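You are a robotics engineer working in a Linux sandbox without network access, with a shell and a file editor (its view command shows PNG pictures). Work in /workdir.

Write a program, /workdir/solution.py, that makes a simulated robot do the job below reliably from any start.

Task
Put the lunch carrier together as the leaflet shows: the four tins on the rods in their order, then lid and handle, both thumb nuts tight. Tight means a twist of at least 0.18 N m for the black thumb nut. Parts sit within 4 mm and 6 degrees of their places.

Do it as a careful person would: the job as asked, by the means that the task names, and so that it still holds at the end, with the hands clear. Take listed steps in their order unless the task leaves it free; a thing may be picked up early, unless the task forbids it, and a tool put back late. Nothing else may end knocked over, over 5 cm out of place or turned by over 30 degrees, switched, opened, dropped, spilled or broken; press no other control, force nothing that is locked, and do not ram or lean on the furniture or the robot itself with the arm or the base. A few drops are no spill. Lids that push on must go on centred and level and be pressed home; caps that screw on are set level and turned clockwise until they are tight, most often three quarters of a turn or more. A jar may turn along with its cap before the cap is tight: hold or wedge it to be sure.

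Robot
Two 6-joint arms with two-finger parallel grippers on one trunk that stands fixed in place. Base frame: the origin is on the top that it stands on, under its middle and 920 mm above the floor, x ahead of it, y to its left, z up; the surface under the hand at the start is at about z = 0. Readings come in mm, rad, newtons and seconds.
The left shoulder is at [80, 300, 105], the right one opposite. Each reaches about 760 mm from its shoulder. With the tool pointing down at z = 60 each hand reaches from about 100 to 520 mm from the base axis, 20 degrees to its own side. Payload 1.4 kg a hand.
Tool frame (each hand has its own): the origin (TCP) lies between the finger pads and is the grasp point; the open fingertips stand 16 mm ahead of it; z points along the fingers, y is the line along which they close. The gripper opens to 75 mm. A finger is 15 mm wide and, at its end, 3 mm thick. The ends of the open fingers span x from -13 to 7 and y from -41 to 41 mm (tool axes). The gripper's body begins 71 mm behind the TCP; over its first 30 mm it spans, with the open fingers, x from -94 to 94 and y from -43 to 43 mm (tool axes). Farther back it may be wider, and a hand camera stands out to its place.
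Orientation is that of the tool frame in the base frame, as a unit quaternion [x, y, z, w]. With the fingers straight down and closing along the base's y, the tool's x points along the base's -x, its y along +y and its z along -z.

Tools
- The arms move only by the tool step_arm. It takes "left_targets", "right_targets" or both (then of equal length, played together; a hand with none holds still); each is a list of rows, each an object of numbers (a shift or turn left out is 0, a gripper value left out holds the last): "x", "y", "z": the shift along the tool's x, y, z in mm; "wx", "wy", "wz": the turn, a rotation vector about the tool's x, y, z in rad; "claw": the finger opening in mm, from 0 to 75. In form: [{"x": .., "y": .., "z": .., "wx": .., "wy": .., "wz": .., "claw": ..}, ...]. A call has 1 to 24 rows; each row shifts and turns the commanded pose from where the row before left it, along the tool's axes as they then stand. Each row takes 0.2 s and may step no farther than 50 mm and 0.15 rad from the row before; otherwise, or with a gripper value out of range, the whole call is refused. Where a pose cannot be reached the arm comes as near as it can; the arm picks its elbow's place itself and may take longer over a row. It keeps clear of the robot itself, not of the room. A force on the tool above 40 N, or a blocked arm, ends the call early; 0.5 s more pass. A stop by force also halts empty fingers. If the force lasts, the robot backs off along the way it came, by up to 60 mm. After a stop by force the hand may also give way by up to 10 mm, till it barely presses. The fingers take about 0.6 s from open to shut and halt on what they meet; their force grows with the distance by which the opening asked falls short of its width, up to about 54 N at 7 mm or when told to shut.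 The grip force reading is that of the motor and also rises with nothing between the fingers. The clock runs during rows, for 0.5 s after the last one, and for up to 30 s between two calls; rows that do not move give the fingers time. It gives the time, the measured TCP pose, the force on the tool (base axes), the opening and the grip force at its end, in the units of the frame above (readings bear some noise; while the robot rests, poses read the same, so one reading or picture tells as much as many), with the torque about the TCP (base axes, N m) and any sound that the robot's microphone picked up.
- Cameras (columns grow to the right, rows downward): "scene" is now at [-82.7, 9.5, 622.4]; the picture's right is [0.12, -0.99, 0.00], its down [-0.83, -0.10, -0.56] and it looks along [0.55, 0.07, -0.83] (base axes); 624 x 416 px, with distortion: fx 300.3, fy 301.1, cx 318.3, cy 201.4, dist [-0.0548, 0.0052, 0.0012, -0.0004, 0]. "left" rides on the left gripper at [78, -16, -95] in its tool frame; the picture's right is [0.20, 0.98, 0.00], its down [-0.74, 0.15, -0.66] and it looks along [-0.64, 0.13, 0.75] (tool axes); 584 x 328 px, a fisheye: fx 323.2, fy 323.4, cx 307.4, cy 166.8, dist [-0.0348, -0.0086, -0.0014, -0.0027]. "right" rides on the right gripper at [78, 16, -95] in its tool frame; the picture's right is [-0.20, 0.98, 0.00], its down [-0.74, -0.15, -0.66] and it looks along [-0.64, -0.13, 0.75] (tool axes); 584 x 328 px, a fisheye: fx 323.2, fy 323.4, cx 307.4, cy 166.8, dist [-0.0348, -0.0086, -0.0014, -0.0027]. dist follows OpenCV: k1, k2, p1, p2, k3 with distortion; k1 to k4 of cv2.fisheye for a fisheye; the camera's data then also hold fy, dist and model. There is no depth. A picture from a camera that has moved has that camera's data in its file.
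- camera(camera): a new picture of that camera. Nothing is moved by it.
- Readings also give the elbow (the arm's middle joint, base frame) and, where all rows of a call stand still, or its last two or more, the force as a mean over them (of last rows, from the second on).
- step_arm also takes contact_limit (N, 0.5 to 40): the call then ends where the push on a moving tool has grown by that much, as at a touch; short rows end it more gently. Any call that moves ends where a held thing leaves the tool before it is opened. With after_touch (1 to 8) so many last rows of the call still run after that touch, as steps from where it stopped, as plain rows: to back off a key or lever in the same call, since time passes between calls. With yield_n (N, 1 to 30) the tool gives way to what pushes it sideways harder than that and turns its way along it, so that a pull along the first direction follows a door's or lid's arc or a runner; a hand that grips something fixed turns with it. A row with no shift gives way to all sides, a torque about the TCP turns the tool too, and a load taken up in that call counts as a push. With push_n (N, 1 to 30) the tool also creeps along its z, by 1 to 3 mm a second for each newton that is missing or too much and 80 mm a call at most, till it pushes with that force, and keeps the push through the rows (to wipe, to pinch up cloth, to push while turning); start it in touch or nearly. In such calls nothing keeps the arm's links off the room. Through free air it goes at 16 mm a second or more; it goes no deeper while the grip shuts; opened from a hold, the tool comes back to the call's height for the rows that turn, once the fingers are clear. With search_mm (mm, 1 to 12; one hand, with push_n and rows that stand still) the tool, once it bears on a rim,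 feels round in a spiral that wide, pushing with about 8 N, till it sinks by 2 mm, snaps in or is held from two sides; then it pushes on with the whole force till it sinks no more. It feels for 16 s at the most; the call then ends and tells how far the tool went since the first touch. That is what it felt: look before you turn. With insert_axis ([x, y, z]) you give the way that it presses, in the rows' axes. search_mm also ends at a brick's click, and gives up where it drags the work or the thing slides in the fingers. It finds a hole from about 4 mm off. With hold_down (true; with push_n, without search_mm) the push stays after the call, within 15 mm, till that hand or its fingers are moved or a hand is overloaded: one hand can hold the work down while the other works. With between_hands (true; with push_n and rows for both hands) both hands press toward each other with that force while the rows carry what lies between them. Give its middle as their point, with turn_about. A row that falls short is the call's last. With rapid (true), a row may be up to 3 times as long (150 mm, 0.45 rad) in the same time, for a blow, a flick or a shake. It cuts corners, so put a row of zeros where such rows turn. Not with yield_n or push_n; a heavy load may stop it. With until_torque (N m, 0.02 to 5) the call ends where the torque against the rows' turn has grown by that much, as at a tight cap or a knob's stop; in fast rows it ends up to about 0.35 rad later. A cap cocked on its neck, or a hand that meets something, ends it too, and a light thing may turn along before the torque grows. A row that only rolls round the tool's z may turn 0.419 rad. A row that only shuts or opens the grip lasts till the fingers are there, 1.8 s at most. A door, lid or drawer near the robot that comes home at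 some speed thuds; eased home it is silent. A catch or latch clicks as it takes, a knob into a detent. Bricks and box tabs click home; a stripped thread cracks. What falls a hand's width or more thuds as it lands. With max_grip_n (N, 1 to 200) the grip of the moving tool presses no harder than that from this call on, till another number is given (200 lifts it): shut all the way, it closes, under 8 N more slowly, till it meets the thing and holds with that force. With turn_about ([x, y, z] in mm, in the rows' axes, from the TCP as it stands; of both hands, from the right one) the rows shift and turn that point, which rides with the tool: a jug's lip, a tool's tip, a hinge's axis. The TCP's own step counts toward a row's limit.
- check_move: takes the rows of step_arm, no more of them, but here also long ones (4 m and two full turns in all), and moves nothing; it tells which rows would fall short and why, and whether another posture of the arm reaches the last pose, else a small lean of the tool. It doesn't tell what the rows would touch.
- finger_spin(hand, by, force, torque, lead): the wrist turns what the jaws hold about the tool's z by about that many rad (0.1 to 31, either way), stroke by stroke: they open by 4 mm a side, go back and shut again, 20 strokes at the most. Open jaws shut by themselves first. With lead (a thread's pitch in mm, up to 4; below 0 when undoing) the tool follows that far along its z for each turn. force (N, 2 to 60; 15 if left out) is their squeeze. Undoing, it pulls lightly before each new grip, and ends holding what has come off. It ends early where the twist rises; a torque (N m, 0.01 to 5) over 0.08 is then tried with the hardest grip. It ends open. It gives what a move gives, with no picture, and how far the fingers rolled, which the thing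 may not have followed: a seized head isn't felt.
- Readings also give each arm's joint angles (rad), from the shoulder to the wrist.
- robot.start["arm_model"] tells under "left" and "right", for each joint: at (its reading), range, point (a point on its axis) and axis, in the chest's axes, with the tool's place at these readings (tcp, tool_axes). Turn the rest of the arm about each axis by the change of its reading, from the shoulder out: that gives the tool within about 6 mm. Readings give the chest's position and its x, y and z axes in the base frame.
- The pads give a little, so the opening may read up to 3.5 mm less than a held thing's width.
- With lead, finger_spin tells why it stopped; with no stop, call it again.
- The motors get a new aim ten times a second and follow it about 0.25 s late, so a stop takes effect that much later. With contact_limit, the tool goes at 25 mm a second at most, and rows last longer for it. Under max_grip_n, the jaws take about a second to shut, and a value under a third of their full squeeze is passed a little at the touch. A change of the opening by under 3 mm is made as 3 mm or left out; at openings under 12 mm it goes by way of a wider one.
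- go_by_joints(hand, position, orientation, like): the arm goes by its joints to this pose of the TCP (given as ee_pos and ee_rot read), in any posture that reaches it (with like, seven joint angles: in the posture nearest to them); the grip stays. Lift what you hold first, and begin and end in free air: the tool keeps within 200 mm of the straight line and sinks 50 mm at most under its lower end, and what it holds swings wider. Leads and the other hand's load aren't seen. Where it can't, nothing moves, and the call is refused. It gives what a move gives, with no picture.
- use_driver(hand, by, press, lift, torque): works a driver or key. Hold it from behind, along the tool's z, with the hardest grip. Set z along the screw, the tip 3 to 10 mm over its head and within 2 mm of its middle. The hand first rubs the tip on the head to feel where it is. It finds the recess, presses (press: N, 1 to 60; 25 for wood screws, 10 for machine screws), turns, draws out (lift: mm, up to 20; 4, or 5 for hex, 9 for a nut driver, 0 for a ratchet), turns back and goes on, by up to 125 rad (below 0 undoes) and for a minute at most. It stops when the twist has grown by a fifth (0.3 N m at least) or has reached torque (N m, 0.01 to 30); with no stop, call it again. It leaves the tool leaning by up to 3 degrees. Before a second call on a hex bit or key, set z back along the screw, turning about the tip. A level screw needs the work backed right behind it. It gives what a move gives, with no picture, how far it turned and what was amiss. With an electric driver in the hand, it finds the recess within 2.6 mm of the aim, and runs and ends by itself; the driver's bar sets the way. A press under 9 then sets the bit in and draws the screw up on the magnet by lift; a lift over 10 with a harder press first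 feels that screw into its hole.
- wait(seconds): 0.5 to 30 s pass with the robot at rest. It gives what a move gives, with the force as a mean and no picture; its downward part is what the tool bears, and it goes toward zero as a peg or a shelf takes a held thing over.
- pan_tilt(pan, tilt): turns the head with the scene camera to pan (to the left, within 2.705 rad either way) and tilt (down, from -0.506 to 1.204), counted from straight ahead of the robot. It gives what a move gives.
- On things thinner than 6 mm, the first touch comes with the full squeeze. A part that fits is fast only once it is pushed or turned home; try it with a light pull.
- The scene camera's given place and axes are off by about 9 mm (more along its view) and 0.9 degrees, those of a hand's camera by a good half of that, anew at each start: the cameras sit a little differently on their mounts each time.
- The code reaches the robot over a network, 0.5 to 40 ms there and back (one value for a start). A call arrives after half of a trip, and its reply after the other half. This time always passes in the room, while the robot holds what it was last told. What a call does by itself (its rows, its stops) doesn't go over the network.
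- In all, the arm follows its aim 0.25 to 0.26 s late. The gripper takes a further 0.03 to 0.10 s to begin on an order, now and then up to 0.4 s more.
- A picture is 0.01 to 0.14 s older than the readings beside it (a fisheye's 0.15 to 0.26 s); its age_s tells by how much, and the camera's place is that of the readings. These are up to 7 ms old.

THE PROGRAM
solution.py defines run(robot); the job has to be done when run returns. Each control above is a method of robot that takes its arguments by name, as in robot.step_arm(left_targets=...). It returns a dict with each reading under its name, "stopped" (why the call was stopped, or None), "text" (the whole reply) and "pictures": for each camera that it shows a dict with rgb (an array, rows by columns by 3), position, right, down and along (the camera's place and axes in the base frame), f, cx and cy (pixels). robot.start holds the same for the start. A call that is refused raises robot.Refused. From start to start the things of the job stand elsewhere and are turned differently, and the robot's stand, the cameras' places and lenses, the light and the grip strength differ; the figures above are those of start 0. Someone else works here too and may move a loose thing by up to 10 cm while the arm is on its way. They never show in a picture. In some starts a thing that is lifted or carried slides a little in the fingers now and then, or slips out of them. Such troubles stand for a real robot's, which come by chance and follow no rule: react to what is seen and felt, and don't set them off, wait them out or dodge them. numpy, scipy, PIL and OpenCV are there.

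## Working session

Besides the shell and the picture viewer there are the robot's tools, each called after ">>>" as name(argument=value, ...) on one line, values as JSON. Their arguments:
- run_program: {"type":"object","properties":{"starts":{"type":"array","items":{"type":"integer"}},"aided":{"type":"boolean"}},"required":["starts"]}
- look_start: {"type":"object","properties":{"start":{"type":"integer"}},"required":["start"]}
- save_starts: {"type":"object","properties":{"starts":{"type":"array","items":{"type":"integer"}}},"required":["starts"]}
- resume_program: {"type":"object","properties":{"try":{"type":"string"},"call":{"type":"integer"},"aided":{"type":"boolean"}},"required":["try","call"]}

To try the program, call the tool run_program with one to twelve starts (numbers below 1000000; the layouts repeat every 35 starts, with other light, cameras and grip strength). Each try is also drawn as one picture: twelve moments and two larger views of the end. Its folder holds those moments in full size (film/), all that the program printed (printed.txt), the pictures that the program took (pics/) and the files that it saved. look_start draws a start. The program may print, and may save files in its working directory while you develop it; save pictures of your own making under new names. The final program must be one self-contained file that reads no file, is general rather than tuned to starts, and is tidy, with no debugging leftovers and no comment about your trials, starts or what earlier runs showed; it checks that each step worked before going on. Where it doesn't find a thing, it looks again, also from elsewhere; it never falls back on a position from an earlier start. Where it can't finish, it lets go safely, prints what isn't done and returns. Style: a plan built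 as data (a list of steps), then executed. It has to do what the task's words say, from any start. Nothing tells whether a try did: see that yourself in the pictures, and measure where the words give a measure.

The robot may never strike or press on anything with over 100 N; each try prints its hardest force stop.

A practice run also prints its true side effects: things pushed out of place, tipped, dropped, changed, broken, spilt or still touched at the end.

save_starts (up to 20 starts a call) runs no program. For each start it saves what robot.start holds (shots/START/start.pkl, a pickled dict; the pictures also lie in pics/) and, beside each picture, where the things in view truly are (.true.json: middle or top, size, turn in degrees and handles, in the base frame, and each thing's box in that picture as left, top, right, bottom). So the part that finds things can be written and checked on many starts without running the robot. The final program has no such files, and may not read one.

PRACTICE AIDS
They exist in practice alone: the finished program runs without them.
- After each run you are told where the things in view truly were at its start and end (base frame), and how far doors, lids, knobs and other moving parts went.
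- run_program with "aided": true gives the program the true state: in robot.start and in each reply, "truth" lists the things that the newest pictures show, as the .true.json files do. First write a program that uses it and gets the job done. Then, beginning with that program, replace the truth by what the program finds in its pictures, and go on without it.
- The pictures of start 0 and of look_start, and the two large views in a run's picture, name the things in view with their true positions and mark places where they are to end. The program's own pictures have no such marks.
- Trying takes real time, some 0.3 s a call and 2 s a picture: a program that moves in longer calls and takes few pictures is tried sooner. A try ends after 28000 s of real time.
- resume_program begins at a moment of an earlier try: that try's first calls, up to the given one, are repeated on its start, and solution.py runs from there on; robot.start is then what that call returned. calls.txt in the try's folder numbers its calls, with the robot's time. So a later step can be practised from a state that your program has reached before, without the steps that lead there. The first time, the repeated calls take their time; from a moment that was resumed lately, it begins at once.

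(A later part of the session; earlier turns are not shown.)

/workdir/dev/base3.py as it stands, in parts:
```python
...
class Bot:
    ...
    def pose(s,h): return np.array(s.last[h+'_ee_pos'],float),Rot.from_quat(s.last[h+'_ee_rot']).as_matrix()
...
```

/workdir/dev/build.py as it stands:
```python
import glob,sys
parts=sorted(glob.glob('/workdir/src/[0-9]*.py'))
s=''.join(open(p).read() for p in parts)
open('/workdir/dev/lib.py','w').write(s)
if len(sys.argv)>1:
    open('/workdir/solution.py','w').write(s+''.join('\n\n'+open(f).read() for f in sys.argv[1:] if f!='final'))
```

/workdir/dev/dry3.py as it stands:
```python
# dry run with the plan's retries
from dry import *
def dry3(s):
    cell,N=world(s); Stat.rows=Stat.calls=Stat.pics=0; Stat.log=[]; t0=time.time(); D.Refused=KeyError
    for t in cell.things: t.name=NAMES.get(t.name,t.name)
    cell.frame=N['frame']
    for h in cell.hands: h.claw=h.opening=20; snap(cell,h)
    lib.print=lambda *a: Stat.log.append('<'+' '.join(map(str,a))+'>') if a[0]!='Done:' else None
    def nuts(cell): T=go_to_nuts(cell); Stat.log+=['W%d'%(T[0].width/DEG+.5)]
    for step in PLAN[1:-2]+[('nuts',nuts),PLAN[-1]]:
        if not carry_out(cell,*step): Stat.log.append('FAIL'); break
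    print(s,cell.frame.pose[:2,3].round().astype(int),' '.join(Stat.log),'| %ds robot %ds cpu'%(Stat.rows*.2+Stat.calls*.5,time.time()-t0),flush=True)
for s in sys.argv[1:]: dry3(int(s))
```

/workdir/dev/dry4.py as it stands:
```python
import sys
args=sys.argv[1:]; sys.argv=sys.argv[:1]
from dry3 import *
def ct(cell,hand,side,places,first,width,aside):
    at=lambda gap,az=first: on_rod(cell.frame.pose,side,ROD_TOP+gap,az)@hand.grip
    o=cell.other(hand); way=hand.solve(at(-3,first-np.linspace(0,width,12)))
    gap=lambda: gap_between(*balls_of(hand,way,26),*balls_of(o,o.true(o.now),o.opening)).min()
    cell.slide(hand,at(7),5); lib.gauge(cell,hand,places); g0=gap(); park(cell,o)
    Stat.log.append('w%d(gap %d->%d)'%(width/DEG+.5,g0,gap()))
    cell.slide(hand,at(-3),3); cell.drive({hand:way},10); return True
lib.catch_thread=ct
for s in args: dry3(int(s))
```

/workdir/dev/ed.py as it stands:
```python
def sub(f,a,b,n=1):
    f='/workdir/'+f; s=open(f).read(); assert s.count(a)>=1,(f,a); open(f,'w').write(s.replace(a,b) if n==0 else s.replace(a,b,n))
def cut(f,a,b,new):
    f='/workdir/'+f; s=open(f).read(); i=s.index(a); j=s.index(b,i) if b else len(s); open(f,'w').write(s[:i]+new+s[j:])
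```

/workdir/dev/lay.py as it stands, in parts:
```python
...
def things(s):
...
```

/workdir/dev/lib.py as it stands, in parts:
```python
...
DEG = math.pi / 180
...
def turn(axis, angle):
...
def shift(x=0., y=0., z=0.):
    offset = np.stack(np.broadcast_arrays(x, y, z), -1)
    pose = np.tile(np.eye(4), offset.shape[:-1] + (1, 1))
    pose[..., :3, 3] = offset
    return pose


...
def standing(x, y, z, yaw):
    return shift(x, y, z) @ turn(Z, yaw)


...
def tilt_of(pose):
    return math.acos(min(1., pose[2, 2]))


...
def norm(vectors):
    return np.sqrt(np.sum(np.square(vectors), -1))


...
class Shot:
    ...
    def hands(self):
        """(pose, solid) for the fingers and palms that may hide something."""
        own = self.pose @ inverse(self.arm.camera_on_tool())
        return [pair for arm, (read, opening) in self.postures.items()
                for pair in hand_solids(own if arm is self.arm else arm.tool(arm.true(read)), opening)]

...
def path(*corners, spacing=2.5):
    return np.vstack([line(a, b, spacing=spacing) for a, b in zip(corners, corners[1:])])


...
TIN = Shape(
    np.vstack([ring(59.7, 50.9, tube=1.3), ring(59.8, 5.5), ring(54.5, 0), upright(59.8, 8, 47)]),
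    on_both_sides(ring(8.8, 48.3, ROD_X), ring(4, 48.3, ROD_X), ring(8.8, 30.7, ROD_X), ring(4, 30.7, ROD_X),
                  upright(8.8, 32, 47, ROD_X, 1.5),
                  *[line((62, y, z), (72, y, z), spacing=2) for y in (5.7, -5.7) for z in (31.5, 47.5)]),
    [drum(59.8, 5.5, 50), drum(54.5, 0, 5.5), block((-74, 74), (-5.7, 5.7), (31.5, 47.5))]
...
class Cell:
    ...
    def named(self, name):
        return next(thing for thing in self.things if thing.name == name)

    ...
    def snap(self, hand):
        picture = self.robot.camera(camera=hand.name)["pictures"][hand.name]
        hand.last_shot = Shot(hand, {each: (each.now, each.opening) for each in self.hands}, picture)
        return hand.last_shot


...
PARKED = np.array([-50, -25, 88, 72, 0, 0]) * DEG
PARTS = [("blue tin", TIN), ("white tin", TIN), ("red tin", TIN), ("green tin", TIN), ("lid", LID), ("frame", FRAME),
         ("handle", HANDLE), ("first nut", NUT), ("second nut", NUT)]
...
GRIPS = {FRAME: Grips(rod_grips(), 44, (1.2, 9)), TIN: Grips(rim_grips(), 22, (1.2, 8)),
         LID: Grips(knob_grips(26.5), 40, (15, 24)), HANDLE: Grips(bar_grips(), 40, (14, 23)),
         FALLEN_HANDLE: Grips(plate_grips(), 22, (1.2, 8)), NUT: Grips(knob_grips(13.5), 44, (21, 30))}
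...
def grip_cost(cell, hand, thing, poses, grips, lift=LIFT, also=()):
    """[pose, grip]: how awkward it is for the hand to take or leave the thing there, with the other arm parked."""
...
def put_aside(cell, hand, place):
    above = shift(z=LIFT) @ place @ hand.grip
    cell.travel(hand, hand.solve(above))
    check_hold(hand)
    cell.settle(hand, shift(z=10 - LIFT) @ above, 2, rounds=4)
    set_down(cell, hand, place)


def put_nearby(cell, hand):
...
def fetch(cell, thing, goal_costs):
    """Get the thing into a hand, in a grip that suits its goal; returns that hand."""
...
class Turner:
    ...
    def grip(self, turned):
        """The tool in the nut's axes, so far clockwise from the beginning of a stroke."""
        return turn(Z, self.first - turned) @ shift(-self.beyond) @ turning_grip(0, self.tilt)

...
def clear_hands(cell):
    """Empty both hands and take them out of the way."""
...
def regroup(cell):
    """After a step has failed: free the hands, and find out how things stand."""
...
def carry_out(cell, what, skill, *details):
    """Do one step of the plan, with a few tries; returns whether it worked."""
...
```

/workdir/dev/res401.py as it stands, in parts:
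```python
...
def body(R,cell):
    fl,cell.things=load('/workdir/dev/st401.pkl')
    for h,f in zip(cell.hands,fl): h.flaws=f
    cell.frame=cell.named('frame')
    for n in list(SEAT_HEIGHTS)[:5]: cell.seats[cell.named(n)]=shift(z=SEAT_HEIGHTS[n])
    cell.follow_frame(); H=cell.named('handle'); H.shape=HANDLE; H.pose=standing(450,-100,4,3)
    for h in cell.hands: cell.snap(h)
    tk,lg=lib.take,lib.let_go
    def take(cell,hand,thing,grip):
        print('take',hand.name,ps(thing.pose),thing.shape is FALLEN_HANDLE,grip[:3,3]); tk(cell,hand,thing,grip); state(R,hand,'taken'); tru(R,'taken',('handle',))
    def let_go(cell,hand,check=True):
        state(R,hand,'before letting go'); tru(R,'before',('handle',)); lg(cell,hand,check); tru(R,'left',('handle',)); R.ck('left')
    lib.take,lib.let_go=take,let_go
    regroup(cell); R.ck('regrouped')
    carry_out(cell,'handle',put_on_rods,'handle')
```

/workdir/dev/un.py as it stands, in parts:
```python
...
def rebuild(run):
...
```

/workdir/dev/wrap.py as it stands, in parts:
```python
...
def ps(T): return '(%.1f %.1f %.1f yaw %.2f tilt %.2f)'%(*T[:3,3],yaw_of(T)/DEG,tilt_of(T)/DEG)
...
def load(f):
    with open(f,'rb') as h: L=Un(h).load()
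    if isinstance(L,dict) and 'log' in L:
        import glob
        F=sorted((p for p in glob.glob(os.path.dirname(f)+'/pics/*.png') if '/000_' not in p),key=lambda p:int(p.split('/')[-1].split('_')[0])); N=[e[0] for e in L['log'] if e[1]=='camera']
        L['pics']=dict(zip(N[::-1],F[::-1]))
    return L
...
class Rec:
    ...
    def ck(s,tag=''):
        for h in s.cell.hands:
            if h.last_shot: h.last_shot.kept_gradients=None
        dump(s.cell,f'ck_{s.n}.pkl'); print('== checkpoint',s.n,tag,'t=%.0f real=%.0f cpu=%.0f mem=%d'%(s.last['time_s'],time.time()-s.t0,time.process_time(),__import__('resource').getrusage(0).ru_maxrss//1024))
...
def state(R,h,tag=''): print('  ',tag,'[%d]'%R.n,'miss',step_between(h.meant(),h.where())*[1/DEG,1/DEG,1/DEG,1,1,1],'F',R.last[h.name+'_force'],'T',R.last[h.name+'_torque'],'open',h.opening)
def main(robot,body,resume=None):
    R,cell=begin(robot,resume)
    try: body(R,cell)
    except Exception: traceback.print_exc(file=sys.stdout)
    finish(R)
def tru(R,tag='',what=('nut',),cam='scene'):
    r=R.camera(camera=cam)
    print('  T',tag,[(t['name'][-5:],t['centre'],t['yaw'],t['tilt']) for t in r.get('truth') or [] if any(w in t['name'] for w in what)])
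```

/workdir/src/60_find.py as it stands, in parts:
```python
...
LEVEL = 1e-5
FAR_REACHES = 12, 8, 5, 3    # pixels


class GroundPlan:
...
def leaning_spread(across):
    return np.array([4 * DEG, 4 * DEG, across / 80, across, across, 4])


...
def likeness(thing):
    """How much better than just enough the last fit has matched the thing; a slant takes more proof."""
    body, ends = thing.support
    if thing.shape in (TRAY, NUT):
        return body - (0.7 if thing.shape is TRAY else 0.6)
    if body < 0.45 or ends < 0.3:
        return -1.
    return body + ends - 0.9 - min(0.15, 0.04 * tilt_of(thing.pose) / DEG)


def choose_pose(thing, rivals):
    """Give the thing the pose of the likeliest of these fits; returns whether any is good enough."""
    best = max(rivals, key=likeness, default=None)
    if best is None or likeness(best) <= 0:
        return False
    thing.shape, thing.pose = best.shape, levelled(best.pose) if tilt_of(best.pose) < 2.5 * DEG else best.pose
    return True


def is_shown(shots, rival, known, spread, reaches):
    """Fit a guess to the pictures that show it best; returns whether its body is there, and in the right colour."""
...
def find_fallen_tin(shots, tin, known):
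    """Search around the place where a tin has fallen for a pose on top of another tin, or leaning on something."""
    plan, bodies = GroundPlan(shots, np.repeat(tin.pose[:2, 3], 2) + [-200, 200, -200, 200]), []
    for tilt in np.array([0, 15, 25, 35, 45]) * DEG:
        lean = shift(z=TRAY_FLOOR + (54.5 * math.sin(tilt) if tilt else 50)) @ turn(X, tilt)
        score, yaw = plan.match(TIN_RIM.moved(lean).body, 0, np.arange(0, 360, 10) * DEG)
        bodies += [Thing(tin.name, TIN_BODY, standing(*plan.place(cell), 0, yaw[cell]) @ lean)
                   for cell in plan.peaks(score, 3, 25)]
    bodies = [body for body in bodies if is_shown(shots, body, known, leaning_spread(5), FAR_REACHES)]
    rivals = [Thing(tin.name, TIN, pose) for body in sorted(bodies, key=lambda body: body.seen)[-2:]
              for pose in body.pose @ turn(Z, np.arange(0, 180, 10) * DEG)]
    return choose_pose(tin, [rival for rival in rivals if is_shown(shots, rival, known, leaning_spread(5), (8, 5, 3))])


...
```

```bash
cd /workdir && export OMP_NUM_THREADS=1 && PYTHONPATH=dev python3 - <<'EOF'
from ed import *
sub('src/60_find.py','''def choose_pose(thing, rivals):''','''def choose_pose(thing, rivals, least=0.):''',1)
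sub('src/60_find.py','''    if best is None or likeness(best) <= 0:''','''    if best is None or likeness(best) <= least:''',1)
sub('src/60_find.py','''    return choose_pose(tin, [rival for rival in rivals if is_shown(shots, rival, known, leaning_spread(5), (8, 5, 3))])
''','''    rivals = [rival for rival in rivals if is_shown(shots, rival, known, leaning_spread(5), FAR_REACHES[1:])]
    return choose_pose(tin, rivals, -SLANT_DOUBT)
''',1)
sub('src/60_find.py','''min(0.15, 0.04 * tilt_of(thing.pose) / DEG)''','''min(SLANT_DOUBT, 0.04 * tilt_of(thing.pose) / DEG)''',1)
sub('src/60_find.py','''FAR_REACHES = 12, 8, 5, 3    # pixels
''','''FAR_REACHES = 12, 8, 5, 3    # pixels
SLANT_DOUBT = 0.15
''',1)
EOF
python3 dev/build.py; cp /tmp/st1237.pkl dev/st1237.pkl; cat > dev/res1237.py <<'EOF'
from nutexp import *
import resource
def body(R,cell):
    fl,cell.things=load('/workdir/dev/st1237.pkl')
    for h,f in zip(cell.hands,fl): h.flaws=f
    cell.frame=cell.named('frame'); B=cell.named('blue tin'); B.pose=standing(440,280,4,1.5)
    cell.named('green tin').pose=standing(371,358,4,-82*DEG)
    for h in cell.hands: cell.snap(h)
    tk,lg,lf=lib.take,lib.let_go,lib.lift
    def take(cell,hand,thing,grip):
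        print('take',hand.name,thing.name,ps(thing.pose),grip[:3,3],'tool tilt %.0f'%(180-tilt_of(thing.pose@grip)/DEG)); tk(cell,hand,thing,grip); state(R,hand,'taken'); tru(R,'taken',('tin',))
    def lift(cell,hand,*a):
        ok=lf(cell,hand,*a); state(R,hand,'lifted'); print('  held',ps(hand.held.pose)); tru(R,'lifted',('tin',)); return ok
    lib.take,lib.lift=take,lift
    regroup(cell); R.ck('regrouped')
    carry_out(cell,'blue',put_on_rods,'blue tin'); tru(R,'blue done',('tin',))
    red,green=cell.named('red tin'),cell.named('green tin')
    places=shift(*green.pose[:2,3],55)@turn(Z,np.arange(0,360,45)*DEG)[:,None]@shift(38)@turn(Z,np.arange(0,360,45)*DEG); places=places.reshape(-1,4,4)
    h=cell.hands[0]; cell.things.remove(green); c=grip_cost(cell,h,red,places,GRIPS[TIN].poses); cell.things.append(green)
    h=fetch(cell,red,{h:c.min(0),cell.hands[1]:np.full(c.shape[1],np.inf)}); place=places[grip_cost(cell,h,red,places,h.grip[None]).argmin()]; print('onto',ps(place))
    try: put_aside(cell,h,place)
    except Trouble as e: print(e)
    tru(R,'stacked',('tin',)); clear_hands(cell); red.pose=standing(*red.pose[:2,3]+[30,-20],4,0); R.ck('stacked')
    regroup(cell); print('found',ps(red.pose),ps(green.pose)); R.ck('regrouped')
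    h=fetch(cell,red,{x:np.zeros(len(GRIPS[TIN].poses)) for x in cell.hands}); put_nearby(cell,h); clear_hands(cell); tru(R,'end',('tin',))
EOF
cat > solution.py <<'EOF'
import sys; sys.path.insert(0,'/workdir/dev')
from res1237 import *
def run(robot): main(robot,body)
EOF
```

```text
(no output)
```

>>> resume_program(try="038_start1237", call=235, aided=true)

```text
start 1237: the program ran to its end; ended at 1172 s after 276 calls; force stops 0; side effects: none; picture: runs/039_start1237/film.png
truly, at the start (base frame, mm): lunch carrier frame middle [347.0, 106.0, 111.0], turned 11.0 degrees; blue bean tin middle [459.0, 501.0, 30.0], turned -81.0 degrees; white rice tin middle [277.0, -244.0, 30.0], turned -96.0 degrees; red stew tin middle [246.0, 471.0, 30.0], turned -84.0 degrees; green salad tin middle [371.0, 358.0, 30.0], turned -82.0 degrees; lunch carrier lid middle [456.0, -254.0, 20.0], turned -90.0 degrees; carrying handle middle [450.0, -88.0, 36.0], turned -3.0 degrees; black thumb nut middle [311.0, -68.0, 13.0], turned 87.0 degrees; black thumb nut middle [258.0, -123.0, 13.0], turned 87.0 degrees; carrier parts tray middle [380.0, -189.0, 7.0], turned -93.0 degrees; food tin tray middle [362.0, 422.0, 7.0], turned -82.0 degrees; leaflet middle [741.0, -237.0, 133.0], turned -81.0 degrees
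truly, at the end (base frame, mm): lunch carrier frame middle [352.0, 104.0, 111.0], turned 92.0 degrees; blue bean tin middle [353.0, 103.0, 32.0], turned -87.0 degrees; white rice tin middle [277.0, -244.0, 30.0], turned -96.0 degrees; red stew tin middle [453.0, 472.0, 30.0], turned -60.0 degrees; green salad tin middle [367.0, 358.0, 30.0], turned -82.0 degrees; lunch carrier lid middle [456.0, -254.0, 20.0], turned -90.0 degrees; carrying handle middle [450.0, -88.0, 36.0], turned -3.0 degrees; black thumb nut middle [311.0, -68.0, 13.0], turned 87.0 degrees; black thumb nut middle [258.0, -123.0, 13.0], turned 87.0 degrees; food tin tray middle [362.0, 422.0, 7.0], turned -82.0 degrees
3 -0.5  7.5] [ 6.2  8.5 -0.9] sup 0.54 0.44 0.50  
   fit#52 [271] red tin (462.2 484.6 2.3 yaw 119.71 tilt 1.04) moved [-0.1 -0.5 -0. ] [ 0.3  0.3 -0.7] sup 0.53 0.47 0.51  
  T end [('n tin', [353.0, 103.0, 32.0], -87.0, 0), ('e tin', [277.0, -244.0, 30.0], -96.0, 0), ('w tin', [453.0, 472.0, 30.0], -60.0, 0), ('d tin', [367.0, 358.0, 30.0], -82.0, 0), (' tray', [362.0, 422.0, 7.0], -82.0, 0)]
```

```bash
cd /workdir && python3 dev/build.py final; grep -v "^   fit#" runs/039_start1237/printed.txt | cut -c1-260
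```

```text
== checkpoint 68 regrouped t=707 real=179 cpu=93 mem=323
take left blue tin (448.8 346.5 39.7 yaw 83.58 tilt 40.41) [48.49 33.96 54.8 ] tool tilt 41
   taken [76] miss [0. 0. 0. 0. 0. 0.] F [6.8, -1.6, 3.6] T [-0.16, 0.09, -0.07] open 4.0
  T taken [('n tin', [461.0, 330.0, 59.0], -91.0, 40), ('e tin', [277.0, -244.0, 30.0], -96.0, 0), ('w tin', [246.0, 471.0, 30.0], -84.0, 0), ('d tin', [367.0, 359.0, 30.0], -83.0, 0), (' tray', [362.0, 422.0, 7.0], -82.0, 0)]
   lifted [78] miss [-0.03 -0.85 -0.15 -1.18  1.6   4.94] F [-9.3, 1.0, -7.7] T [0.04, -0.06, -0.02] open 4.0
  held (449.6 350.1 89.8 yaw 83.83 tilt 39.24)
  T lifted [('n tin', [459.0, 332.0, 108.0], -91.0, 40), ('e tin', [277.0, -244.0, 30.0], -96.0, 0), ('w tin', [246.0, 471.0, 30.0], -84.0, 0), ('d tin', [367.0, 359.0, 30.0], -83.0, 0), (' tray', [362.0, 422.0, 7.0], -82.0, 0)]
take left blue tin (213.8 71.2 0.7 yaw 46.80 tilt 0.06) [-15.32  57.18  55.61] tool tilt 40
   taken [100] miss [0. 0. 0. 0. 0. 0.] F [1.0, -0.4, 1.6] T [0.2, -0.08, -0.02] open 4.3
  T taken [('n tin', [205.0, 58.0, 26.0], -138.0, 0), ('e tin', [277.0, -244.0, 30.0], -96.0, 0), ('w tin', [246.0, 471.0, 30.0], -84.0, 0), (' tray', [362.0, 422.0, 7.0], -82.0, 0)]
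   lifted [102] miss [-0.16 -0.1   0.2  -0.34  0.93  1.6 ] F [-1.1, -0.3, -6.6] T [0.07, 0.17, -0.02] open 4.3
  held (213.0 72.0 50.8 yaw 45.25 tilt 0.62)
  T lifted [('n tin', [204.0, 60.0, 76.0], -138.0, 0), ('e tin', [277.0, -244.0, 30.0], -96.0, 0), ('w tin', [246.0, 471.0, 30.0], -84.0, 0), ('d tin', [367.0, 359.0, 30.0], -83.0, 0), (' tray', [362.0, 422.0, 7.0], -82.0, 0)]
Done: blue
  T blue done [('n tin', [353.0, 103.0, 32.0], -87.0, 0), ('e tin', [277.0, -244.0, 30.0], -96.0, 0), ('w tin', [246.0, 471.0, 30.0], -84.0, 0), ('d tin', [367.0, 359.0, 30.0], -83.0, 0), (' tray', [362.0, 422.0, 7.0], -82.0, 0)]
take left red tin (249.9 480.7 3.7 yaw 96.30 tilt 0.00) [-15.32 -57.18  56.19] tool tilt 33
   taken [164] miss [0. 0. 0. 0. 0. 0.] F [3.5, 1.8, 3.7] T [-0.24, 0.1, 0.04] open 2.6
  T taken [('n tin', [353.0, 103.0, 32.0], -87.0, 0), ('e tin', [277.0, -244.0, 30.0], -96.0, 0), ('w tin', [246.0, 475.0, 30.0], -88.0, 0), ('d tin', [367.0, 359.0, 30.0], -83.0, 0), (' tray', [362.0, 422.0, 7.0], -82.0, 0)]
   lifted [166] miss [-0.06 -0.28 -0.07 -0.69  0.    0.82] F [1.0, -0.4, -8.1] T [0.02, -0.27, 0.01] open 2.6
  held (248.4 480.5 49.6 yaw 96.37 tilt 0.27)
  T lifted [('n tin', [353.0, 103.0, 32.0], -87.0, 0), ('e tin', [277.0, -244.0, 30.0], -96.0, 0), ('w tin', [246.0, 474.0, 75.0], -88.0, 1), ('d tin', [367.0, 359.0, 30.0], -83.0, 0), (' tray', [362.0, 422.0, 7.0], -82.0, 0)]
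onto (410.3 369.0 55.0 yaw 0.00 tilt 0.00)
  T stacked [('n tin', [353.0, 103.0, 32.0], -87.0, 0), ('e tin', [277.0, -244.0, 30.0], -96.0, 0), ('w tin', [413.0, 360.0, 82.0], 177.0, 0), ('d tin', [367.0, 359.0, 30.0], -83.0, 0), (' tray', [362.0, 422.0, 7.0], -82.0, 0)]
== checkpoint 184 stacked t=966 real=442 cpu=124 mem=534
found (418.5 371.0 55.5 yaw -2.71 tilt 0.00) (371.9 368.8 4.3 yaw -82.53 tilt 0.00)
== checkpoint 246 regrouped t=1092 real=597 cpu=195 mem=534
take left red tin (418.5 371.0 55.5 yaw -2.71 tilt 0.00) [41.86 41.86 56.19] tool tilt 33
   taken [254] miss [0. 0. 0. 0. 0. 0.] F [5.5, 2.7, 4.0] T [0.02, 0.12, 0.0] open 3.6
  T taken [('n tin', [353.0, 103.0, 32.0], -87.0, 0), ('e tin', [277.0, -244.0, 30.0], -96.0, 0), ('w tin', [420.0, 353.0, 82.0], -174.0, 2), ('d tin', [367.0, 358.0, 30.0], -82.0, 0), (' tray', [362.0, 422.0, 7.0], -82.0, 0)]
   lifted [256] miss [-0.18 -0.14  0.32 -1.67 -1.47  4.29] F [-6.7, -3.6, -8.1] T [0.25, -0.18, 0.01] open 3.6
  held (418.7 365.5 104.9 yaw -1.89 tilt 0.80)
  T lifted [('n tin', [353.0, 103.0, 32.0], -87.0, 0), ('e tin', [277.0, -244.0, 30.0], -96.0, 0), ('w tin', [419.0, 352.0, 129.0], -174.0, 1), ('d tin', [367.0, 358.0, 30.0], -82.0, 0), (' tray', [362.0, 422.0, 7.0], -82.0, 0)]
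  T end [('n tin', [353.0, 103.0, 32.0], -87.0, 0), ('e tin', [277.0, -244.0, 30.0], -96.0, 0), ('w tin', [453.0, 472.0, 30.0], -60.0, 0), ('d tin', [367.0, 358.0, 30.0], -82.0, 0), (' tray', [362.0, 422.0, 7.0], -82.0, 0)]
                                                                                                                                                                                                                                                                    
```

View /workdir/runs/039_start1237/film.png

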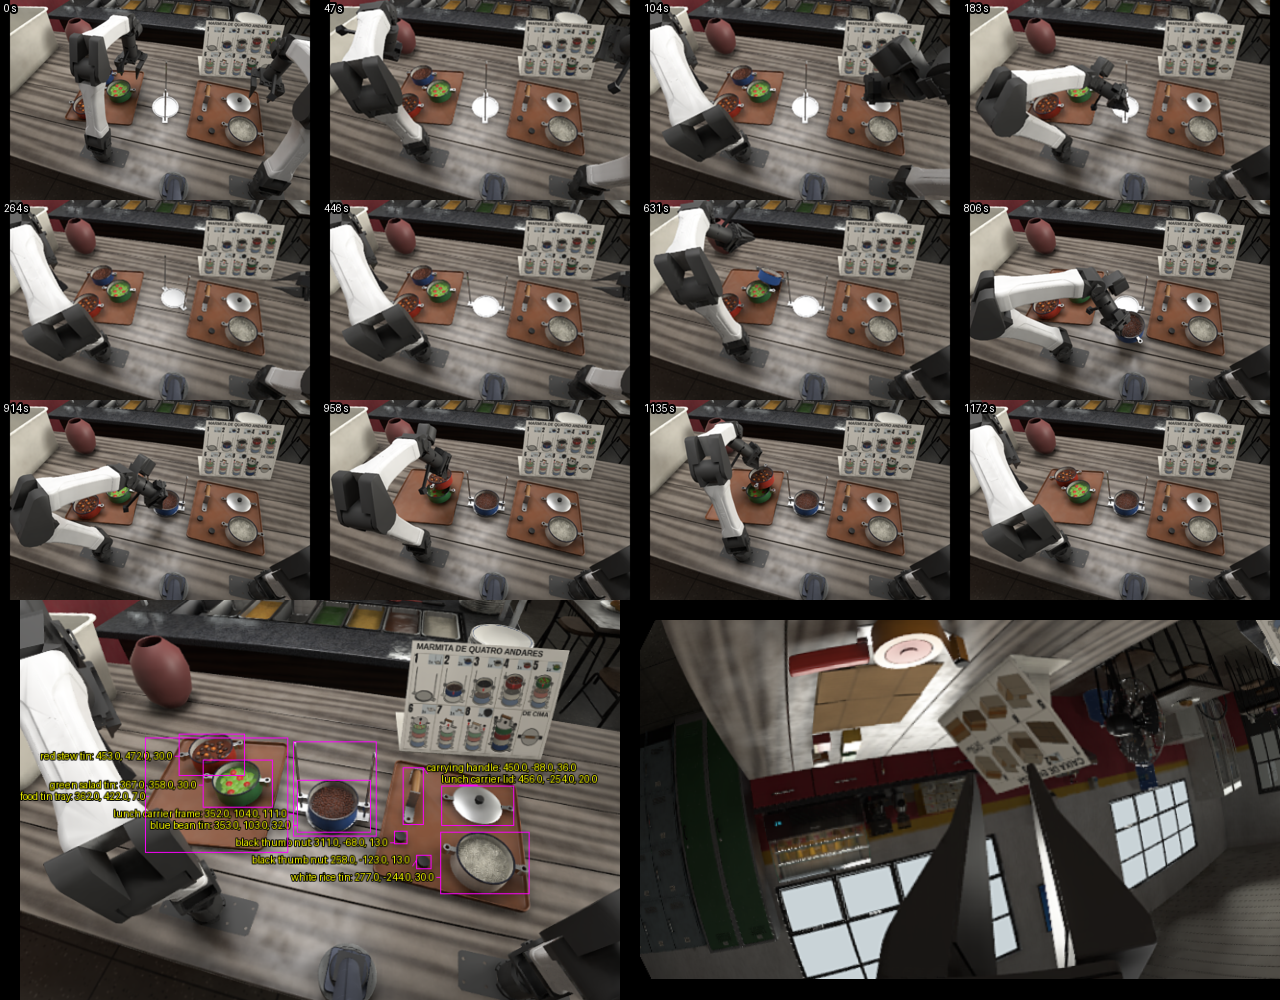

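```bash
cd /workdir && export OMP_NUM_THREADS=1 && cat > dev/mem1.py <<'EOF'
import sys,resource,tracemalloc
mine=sys.argv[1:]; sys.argv=sys.argv[:1]
from dry4 import *
peaks={}
def watch(owner,name):
    f=getattr(owner,name)
    def g(*a,**k):
        tracemalloc.reset_peak(); b=tracemalloc.get_traced_memory()[0]; r=f(*a,**k)
        key=name+'<'+'<'.join(x.name for x in traceback.extract_stack()[-2:-5:-1]); p=(tracemalloc.get_traced_memory()[1]-b)>>20
        if p>25: peaks[key]=max(peaks.get(key,0),p)
        return r
    setattr(owner,name,g)
for n in('gaps_to','gap_between','balls_of','clearances'): watch(lib,n)
tracemalloc.start()
for s in mine: dry3(int(s))
print(peaks,'maxrss',resource.getrusage(0).ru_maxrss//1024)
EOF
(timeout 400 python3 dev/mem1.py 18 > /tmp/a.log & timeout 400 python3 dev/mem1.py 17 > /tmp/b.log; wait); cat /tmp/a.log /tmp/b.log
```

```text
18 [295  42] bl:l wh:r re:l [m17 15s put_on_rods] gr:l li:r ha:r nu:l w45(gap 45->343) nu:r w45(gap 29->284) W95 | 807s robot 124s cpu
{'gaps_to<gaps<cost<stations': 30} maxrss 134
17 [364 143] fr:l fr:l bl:l [m24 8s put_on_rods] wh:r aside wh:l re:l gr:l [m17 11s put_on_rods] li:r aside li:l ha:r aside ha:l nu:l w45(gap 40->421) nu:r w45(gap 40->263) W85 | 950s robot 179s cpu
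{'gaps_to<gaps<cost<stations': 28, 'gaps_to<clearances<g<free_places': 46, 'clearances<free_places<next_move<fetch': 55, 'balls_of<gaps<cost<grip_cost': 41, 'gaps_to<gaps<cost<grip_cost': 86} maxrss 254
```

```bash
cd /workdir && export OMP_NUM_THREADS=1 && cat > /tmp/ls.py <<'EOF'
import sys; sys.path.insert(0,'/workdir/dev')
from un import *
for run,f in(('038_start1079',[347,205,225]),('038_start1190',[328,169,225])):
    cell,E=rebuild(run); E=[e for e in E if e[0]>480]
    print(run,' '.join('%d%s:%d'%(n,h.name[0],norm(np.array(j['position'])-f)) for n,h,q,j,_ in E[:230]))
EOF
python3 /tmp/ls.py
```

```text
038_start1079 482r:229 484r:264 485l:125 487r:264 489r:228 492r:237 493l:136 495r:237 497r:230 499r:264 500l:134 506r:263 508r:229 510r:236 511l:127 513r:236 515r:230 517r:264 518l:137 521r:264 524r:230 526r:237 527l:135 533r:237 535r:229 537r:264 538l:125 549l:142 551l:167 555r:286 558r:274 570r:216 572r:223 577l:267 580l:257 593r:266 595r:265 597r:211 598l:151 601r:210 604r:265 606r:264 607l:144 619r:265 622r:264 624r:212 625l:132 627r:212 629r:266 631r:264 632l:147 637r:264 639r:264 641r:211 642l:144 660r:211 663r:268 665r:266 666l:131 668r:266 670r:264 672r:211 673l:146 676r:210 678r:266 680r:266 681l:142 689r:266 691r:264 693r:211 694l:131 696r:211 699r:266 701r:265 702l:146 705r:265 707r:266 709r:210 710l:139 731r:210 733r:266 736r:265 737l:143 753l:269 755l:280 762l:207 764l:195 766l:205 768l:253 770l:268 772l:250 774l:336 777l:207 779l:407 783l:193 785l:272 787l:400 789l:353 791l:246 794r:480 796r:508 798r:410 800r:323 802r:354 804r:334 806r:420 809r:418 811r:794 814r:562 816r:613 818r:783 820r:727 822r:617 827l:273 830l:260 842r:235 844r:261 847r:237 848l:151 850r:237 853r:235 856r:262 857l:148 863r:262 865r:236 868r:237 869l:136 879l:155 881l:182 883l:242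 886l:255 898r:244 900r:227 904r:201 905l:142 907r:201 910r:228 912r:244 913l:139 929r:488 932r:476 942l:167 944l:159 948l:293 949r:214 951l:293 953l:166 955l:159 956r:206 980l:201 984l:173 989r:233 992r:205 997l:120 998r:195 1005l:117 1006r:196 1012l:116 1013r:195 1019l:116 1020r:195 1026l:120 1027r:196 1033l:122 1034r:197 1040l:122 1041r:198 1047l:120 1048r:199 1055l:120 1056r:197 1062l:114 1063r:197 1077l:203 1080l:184 1087r:227 1090r:199 1096l:127 1097r:188 1103l:128 1104r:189 1110l:128 1111r:189 1118l:128 1119r:188 1125l:125 1126r:189 1132l:122 1133r:188 1139l:123 1140r:187 1146l:127 1147r:191 1153l:128 1154r:193 1160l:124 1161r:192 1167l:124 1168r:189 1179l:125 1180r:188 1190l:125 1191r:191 1201l:123 1202r:189 1212l:126 1213r:188 1223l:125 1224r:189 1235l:125 1236r:190 1246l:126 1247r:189 1257l:125 1258r:189 1268l:124 1269r:190 1279l:126 1280r:193 1290l:125 1291r:189 1302l:126 1303r:190 1313l:125 1314r:190 1324l:124 1325r:189 1335l:126 1336r:188 1347l:126
038_start1190 484r:215 487r:258 489r:234 490l:148 495r:234 497r:257 501r:216 502l:138 514l:146 516l:158 518l:380 521l:373 532r:251 534r:214 537r:212 538l:163 540r:212 543r:253 545r:214 546l:152 554r:214 556r:254 559r:215 560l:143 571l:155 573l:173 576r:352 579r:361 593r:249 595r:234 599l:231 602l:250 614r:241 616r:266 619r:239 620l:136 623r:239 626r:240 628r:264 629l:129 649r:264 651r:243 654r:239 655l:120 657r:239 661r:240 663r:265 664l:131 669r:265 671r:245 674r:239 675l:129 682r:239 685r:240 687r:265 688l:121 700l:137 703l:161 705l:255 708l:255 719r:223 721r:225 724r:279 725l:143 728r:279 730r:222 733r:223 734l:140 740r:223 743r:222 745r:280 746l:130 748r:280 750r:222 752r:224 753l:142 756r:224 758r:222 760r:279 761l:139 766r:279 768r:222 771r:225 772l:129 774r:225 776r:224 778r:280 779l:141 782r:280 784r:223 786r:225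 787l:139 793r:225 796r:220 798r:281 799l:130 801r:281 803r:223 805r:224 806l:142 809r:224 811r:223 813r:280 814l:140 821r:280 823r:223 825r:225 826l:129 828r:225 830r:223 832r:280 833l:142 851l:218 853l:218 860l:204 862l:221 864l:207 866l:237 868l:243 870l:216 872l:305 875l:199 877l:435 880l:221 882l:303 884l:437 886l:382 888l:267 892r:442 894r:478 896r:383 898r:297 900r:319 902r:297 904r:384 907r:386 909r:757 912r:527 914r:581 916r:752 918r:690 920r:580 924l:209 929l:210 942r:234 944r:236 947r:233 948l:153 952r:233 955r:233 957r:236 958l:149 980r:236 982r:234 985r:234 986l:151 988r:234 991r:234 993r:236 994l:147 1002r:236 1004r:233 1006r:234 1007l:135 1017l:156 1019l:183 1021l:231 1024l:239 1037r:179 1039r:196 1041r:214 1042l:150 1045r:214 1047r:178 1049r:198 1050l:145 1070r:411 1073r:402 1083l:205 1085l:270 1088l:221 1089r:209 1094l:221 1097l:205 1099l:270 1100r:209 1120l:214 1123l:184 1128r:231 1131r:202 1137l:117 1138r:203 1144l:117 1145r:204 1152l:118 1153r:204 1159l:113 1160r:200 1166l:117 1167r:206 1173l:118 1174r:206 1180l:117 1181r:207 1187l:114 1188r:206 1194l:112 1195r:202 1201l:111 1202r:203 1209l:117 1210r:200 1216l:120 1217r:202 1223l:116 1224r:201 1230l:114 1231r:202 1237l:114 1238r:204 1244l:113 1245r:206 1251l:118 1252r:206 1259l:115 1260r:206 1272l:114 1273r:206 1285l:116 1286r:207
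```

```bash
cd /workdir && export OMP_NUM_THREADS=1 && cat > /tmp/z.py <<'EOF'
import cv2,numpy as np,glob
def tile(run,n):
    f=glob.glob('/workdir/runs/%s/pics/%03d_*.png'%(run,n))[0]; im=cv2.imread(f)
    im=cv2.resize(im[0:260,120:500],None,fx=1.25,fy=1.25,interpolation=cv2.INTER_CUBIC); cv2.putText(im,run[-4:]+' '+f.split('/')[-1][:-4],(4,16),0,.55,(0,255,255),1); return im
rows=[[('038_start1079',n) for n in(619,622,624,625)],[('038_start1079',n) for n in(660,663,665,666)],[('038_start1190',n) for n in(740,743,745,746)],[('038_start1190',n) for n in(793,796,798,799)]]
cv2.imwrite('/tmp/m.png',np.vstack([np.hstack([tile(*x) for x in r]) for r in rows]))
EOF
python3 /tmp/z.py
```

```text
(no output)
```

View /tmp/m.png

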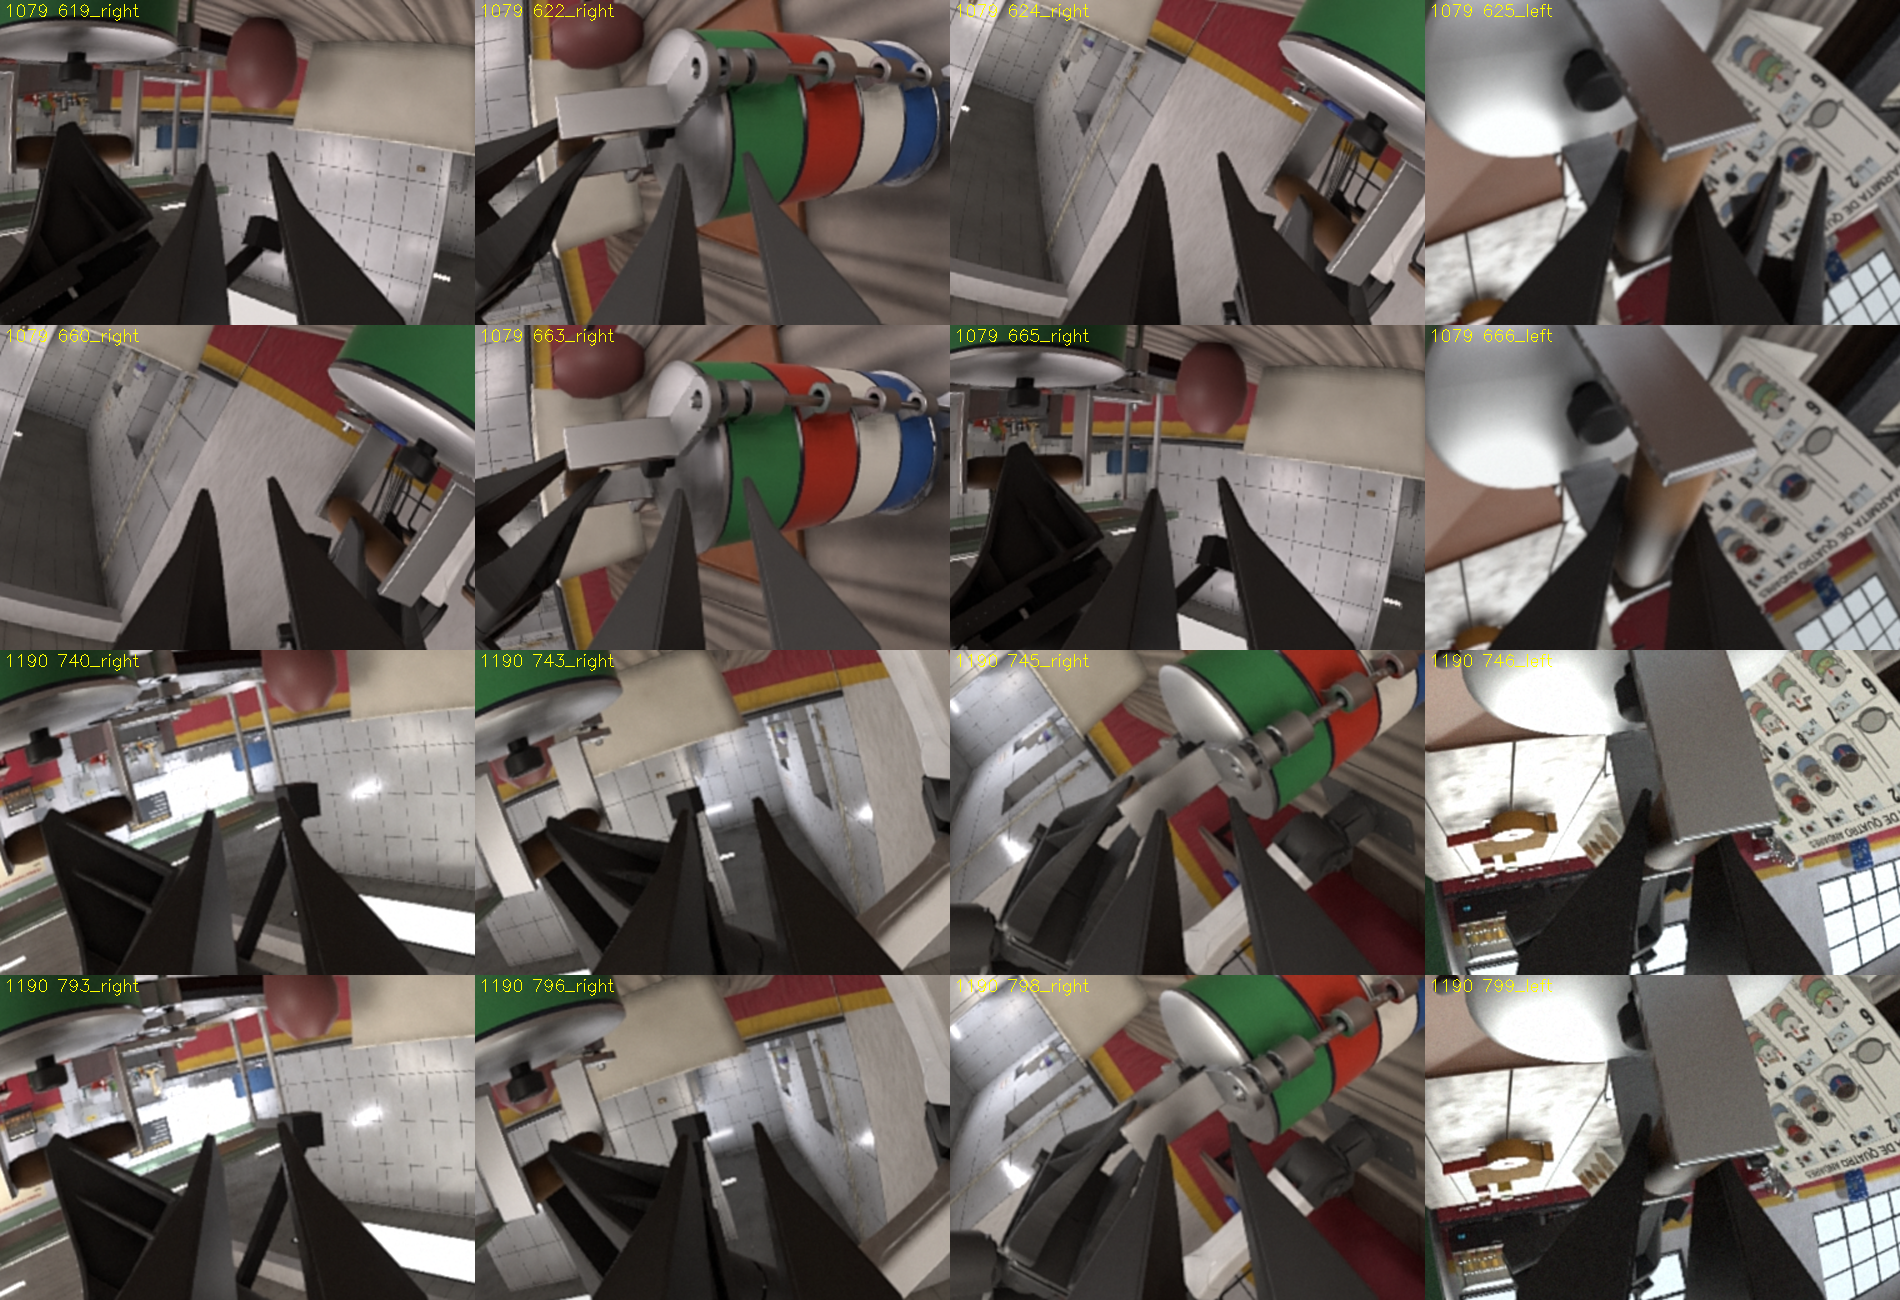

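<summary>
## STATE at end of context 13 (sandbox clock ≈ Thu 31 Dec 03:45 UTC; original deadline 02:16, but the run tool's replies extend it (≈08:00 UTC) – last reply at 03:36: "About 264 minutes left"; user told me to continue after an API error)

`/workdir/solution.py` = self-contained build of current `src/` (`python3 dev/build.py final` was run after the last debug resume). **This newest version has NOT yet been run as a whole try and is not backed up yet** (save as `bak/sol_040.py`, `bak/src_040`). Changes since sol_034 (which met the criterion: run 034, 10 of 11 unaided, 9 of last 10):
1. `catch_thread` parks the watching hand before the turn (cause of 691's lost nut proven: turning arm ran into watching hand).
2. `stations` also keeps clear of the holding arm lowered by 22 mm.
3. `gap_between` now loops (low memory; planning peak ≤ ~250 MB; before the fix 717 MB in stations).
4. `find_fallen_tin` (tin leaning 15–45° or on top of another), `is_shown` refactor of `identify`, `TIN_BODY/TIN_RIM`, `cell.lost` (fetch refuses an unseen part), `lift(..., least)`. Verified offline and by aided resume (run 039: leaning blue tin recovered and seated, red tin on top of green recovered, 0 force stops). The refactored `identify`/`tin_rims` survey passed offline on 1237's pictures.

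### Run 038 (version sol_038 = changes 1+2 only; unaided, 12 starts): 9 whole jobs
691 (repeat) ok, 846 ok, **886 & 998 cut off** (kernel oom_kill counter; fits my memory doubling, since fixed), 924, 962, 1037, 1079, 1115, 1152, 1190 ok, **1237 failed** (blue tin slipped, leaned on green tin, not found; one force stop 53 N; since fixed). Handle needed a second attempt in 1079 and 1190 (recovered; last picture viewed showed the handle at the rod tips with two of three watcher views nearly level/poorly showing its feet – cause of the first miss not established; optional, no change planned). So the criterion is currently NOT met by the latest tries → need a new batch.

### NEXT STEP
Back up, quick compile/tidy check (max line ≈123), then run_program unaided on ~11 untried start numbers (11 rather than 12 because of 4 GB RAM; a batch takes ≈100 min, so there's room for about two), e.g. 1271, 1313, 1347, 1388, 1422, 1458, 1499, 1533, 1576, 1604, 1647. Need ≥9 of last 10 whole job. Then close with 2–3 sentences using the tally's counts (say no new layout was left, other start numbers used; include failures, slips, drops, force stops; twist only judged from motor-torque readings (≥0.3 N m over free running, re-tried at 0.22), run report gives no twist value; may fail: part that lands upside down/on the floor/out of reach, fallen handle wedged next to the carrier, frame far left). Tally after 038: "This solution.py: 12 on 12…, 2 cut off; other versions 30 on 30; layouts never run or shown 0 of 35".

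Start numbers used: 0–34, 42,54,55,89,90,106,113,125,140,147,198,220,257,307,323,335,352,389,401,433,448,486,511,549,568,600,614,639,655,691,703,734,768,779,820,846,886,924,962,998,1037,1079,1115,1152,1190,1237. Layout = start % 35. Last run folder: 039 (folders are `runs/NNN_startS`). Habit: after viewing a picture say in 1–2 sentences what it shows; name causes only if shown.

```bash
cd /workdir; diff bak/sol_038.py solution.py | head -300
```

```text
470a471
> TIN_BODY, TIN_RIM = (Shape(edges, NO_EDGES, TIN.solids[:1]) for edges in (TIN.body, TIN.body[TIN.body[:, 2] > 50]))
704a706,707
> FAR_REACHES = 12, 8, 5, 3    # pixels
> SLANT_DOUBT = 0.15
761,762c764,765
<         """Per cell: how well the level ones of these edges match at the best of the yaws, and that yaw."""
<         edges = edges[np.abs(edges[:, 5]) < 0.1]
---
>         """Per cell: how well these edges, but for steep ones, match at the best of the yaws, and that yaw."""
>         edges = edges[np.abs(edges[:, 5]) < 0.75]
841c844
<     return body + ends - 0.9 - min(0.15, 0.04 * tilt_of(thing.pose) / DEG)
---
>     return body + ends - 0.9 - min(SLANT_DOUBT, 0.04 * tilt_of(thing.pose) / DEG)
844c847
< def choose_pose(thing, rivals):
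---
> def choose_pose(thing, rivals, least=0.):
847c850
<     if best is None or likeness(best) <= 0:
---
>     if best is None or likeness(best) <= least:
852a856,865
> def is_shown(shots, rival, known, spread, reaches):
>     """Fit a guess to the pictures that show it best; returns whether its body is there, and in the right colour."""
>     things = known + [rival]
>     views = best_shots(shots, rival, things, 8)
>     if views:
>         fit(views, {rival: spread}, things, reaches)
>     return rival.support[0] >= 0.45 and (not rival.name.endswith("tin")
>                                          or rival.name.startswith(colour_name(wall_colour(views, rival, things))))
> 
> 
855,856c868,869
<     taken, rivals = [other for other in known if (other.shape is TRAY) == (thing.shape is TRAY)], []
<     ways = [(standing_spread(3), (6, 3))] + aslant * [(leaning_spread(5), (12, 8, 5, 3))]
---
>     taken = [other for other in known if (other.shape is TRAY) == (thing.shape is TRAY)]
>     ways = [(standing_spread(3), (6, 3))] + aslant * [(leaning_spread(5), FAR_REACHES)]
859,869c872,889
<     guesses = [(shape, pose) for shape in shapes for foot in feet for pose in plan.guesses(shape, foot, count, taken)]
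<     for shape, pose in guesses:
<         for spread, reaches in ways:
<             rival = Thing(thing.name, shape, pose)
<             shots = best_shots(plan.shots, rival, known + [rival], 8)
<             if shots:
<                 fit(shots, {rival: spread}, known + [rival], reaches)
<             if likeness(rival) > 0 and (thing.shape is not TIN
<                                         or thing.name.startswith(colour_name(wall_colour(shots, rival, known + [rival])))):
<                 rivals.append(rival)
<     return choose_pose(thing, rivals)
---
>     rivals = [(Thing(thing.name, shape, pose), way) for shape in shapes for foot in feet
>               for pose in plan.guesses(shape, foot, count, taken) for way in ways]
>     return choose_pose(thing, [rival for rival, way in rivals if is_shown(plan.shots, rival, known, *way)])
> 
> 
> def find_fallen_tin(shots, tin, known):
>     """Search around the place where a tin has fallen for a pose on top of another tin, or leaning on something."""
>     plan, bodies = GroundPlan(shots, np.repeat(tin.pose[:2, 3], 2) + [-200, 200, -200, 200]), []
>     for tilt in np.array([0, 15, 25, 35, 45]) * DEG:
>         lean = shift(z=TRAY_FLOOR + (54.5 * math.sin(tilt) if tilt else 50)) @ turn(X, tilt)
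>         score, yaw = plan.match(TIN_RIM.moved(lean).body, 0, np.arange(0, 360, 10) * DEG)
>         bodies += [Thing(tin.name, TIN_BODY, standing(*plan.place(cell), 0, yaw[cell]) @ lean)
>                    for cell in plan.peaks(score, 3, 25)]
>     bodies = [body for body in bodies if is_shown(shots, body, known, leaning_spread(5), FAR_REACHES)]
>     rivals = [Thing(tin.name, TIN, pose) for body in sorted(bodies, key=lambda body: body.seen)[-2:]
>               for pose in body.pose @ turn(Z, np.arange(0, 180, 10) * DEG)]
>     rivals = [rival for rival in rivals if is_shown(shots, rival, known, leaning_spread(5), FAR_REACHES[1:])]
>     return choose_pose(tin, rivals, -SLANT_DOUBT)
874,877c894,896
<     plan, rim = GroundPlan(shots, WORK_AREA), TIN.body[TIN.body[:, 2] > 50]
<     score = np.max([plan.match(rim, foot, [0])[0] for foot in range(-12, 21, 4)], 0)
<     shape = Shape(TIN.body, NO_EDGES, TIN.solids[:1])
<     return [Thing("tin", shape, standing(*plan.place(cell), TRAY_FLOOR, 0)) for cell in plan.peaks(score, 4, 100)
---
>     plan = GroundPlan(shots, WORK_AREA)
>     score = np.max([plan.match(TIN_RIM.body, foot, [0])[0] for foot in range(-12, 21, 4)], 0)
>     return [Thing("tin", TIN_BODY, standing(*plan.place(cell), TRAY_FLOOR, 0)) for cell in plan.peaks(score, 4, 100)
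935c954,955
<     return (norm(middles[..., :, None, :] - others[..., None, :, :]) - radii[:, None] - other_radii).min((-1, -2))
---
>     return np.min([(norm(middles - other[..., None, :]) - radii).min(-1) - radius
>                    for other, radius in zip(np.moveaxis(others, -2, 0), other_radii)], 0)
1131a1152
>         self.lost = []     # the things that the last look over the table didn't show
1349,1351c1370,1373
<         lost = [thing.name for thing in things
<                 if thing not in known and thing.shape is not TRAY and not has_slid_down(cell, shots, thing)]
<         if not lost:
---
>         cell.lost = [thing for thing in things if thing not in known and thing.shape is not TRAY
>                      and not has_slid_down(cell, shots, thing)
>                      and not (thing.shape is TIN and find_fallen_tin(shots, thing, known))]
>         if not cell.lost:
1353c1375
<         print("Not seen:", ", ".join(lost))
---
>         print("Not seen:", ", ".join(thing.name for thing in cell.lost))
1597c1619
< def lift(cell, hand):
---
> def lift(cell, hand, least=1.):
1601c1623
<     height = max((CLEAR_ABOVE if threaded else LIFT + TRAY_FLOOR) - thing.pose[2, 3], 1)
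---
>     height = max(CLEAR_ABOVE - thing.pose[2, 3], 1) if threaded else max(LIFT + TRAY_FLOOR - thing.pose[2, 3], least)
1666a1689,1690
>     if thing in cell.lost:
>         raise Trouble("the %s has not been found" % thing.name)
1670c1694
<         if not lift(cell, hand):
---
>         if not lift(cell, hand, LIFT):
```

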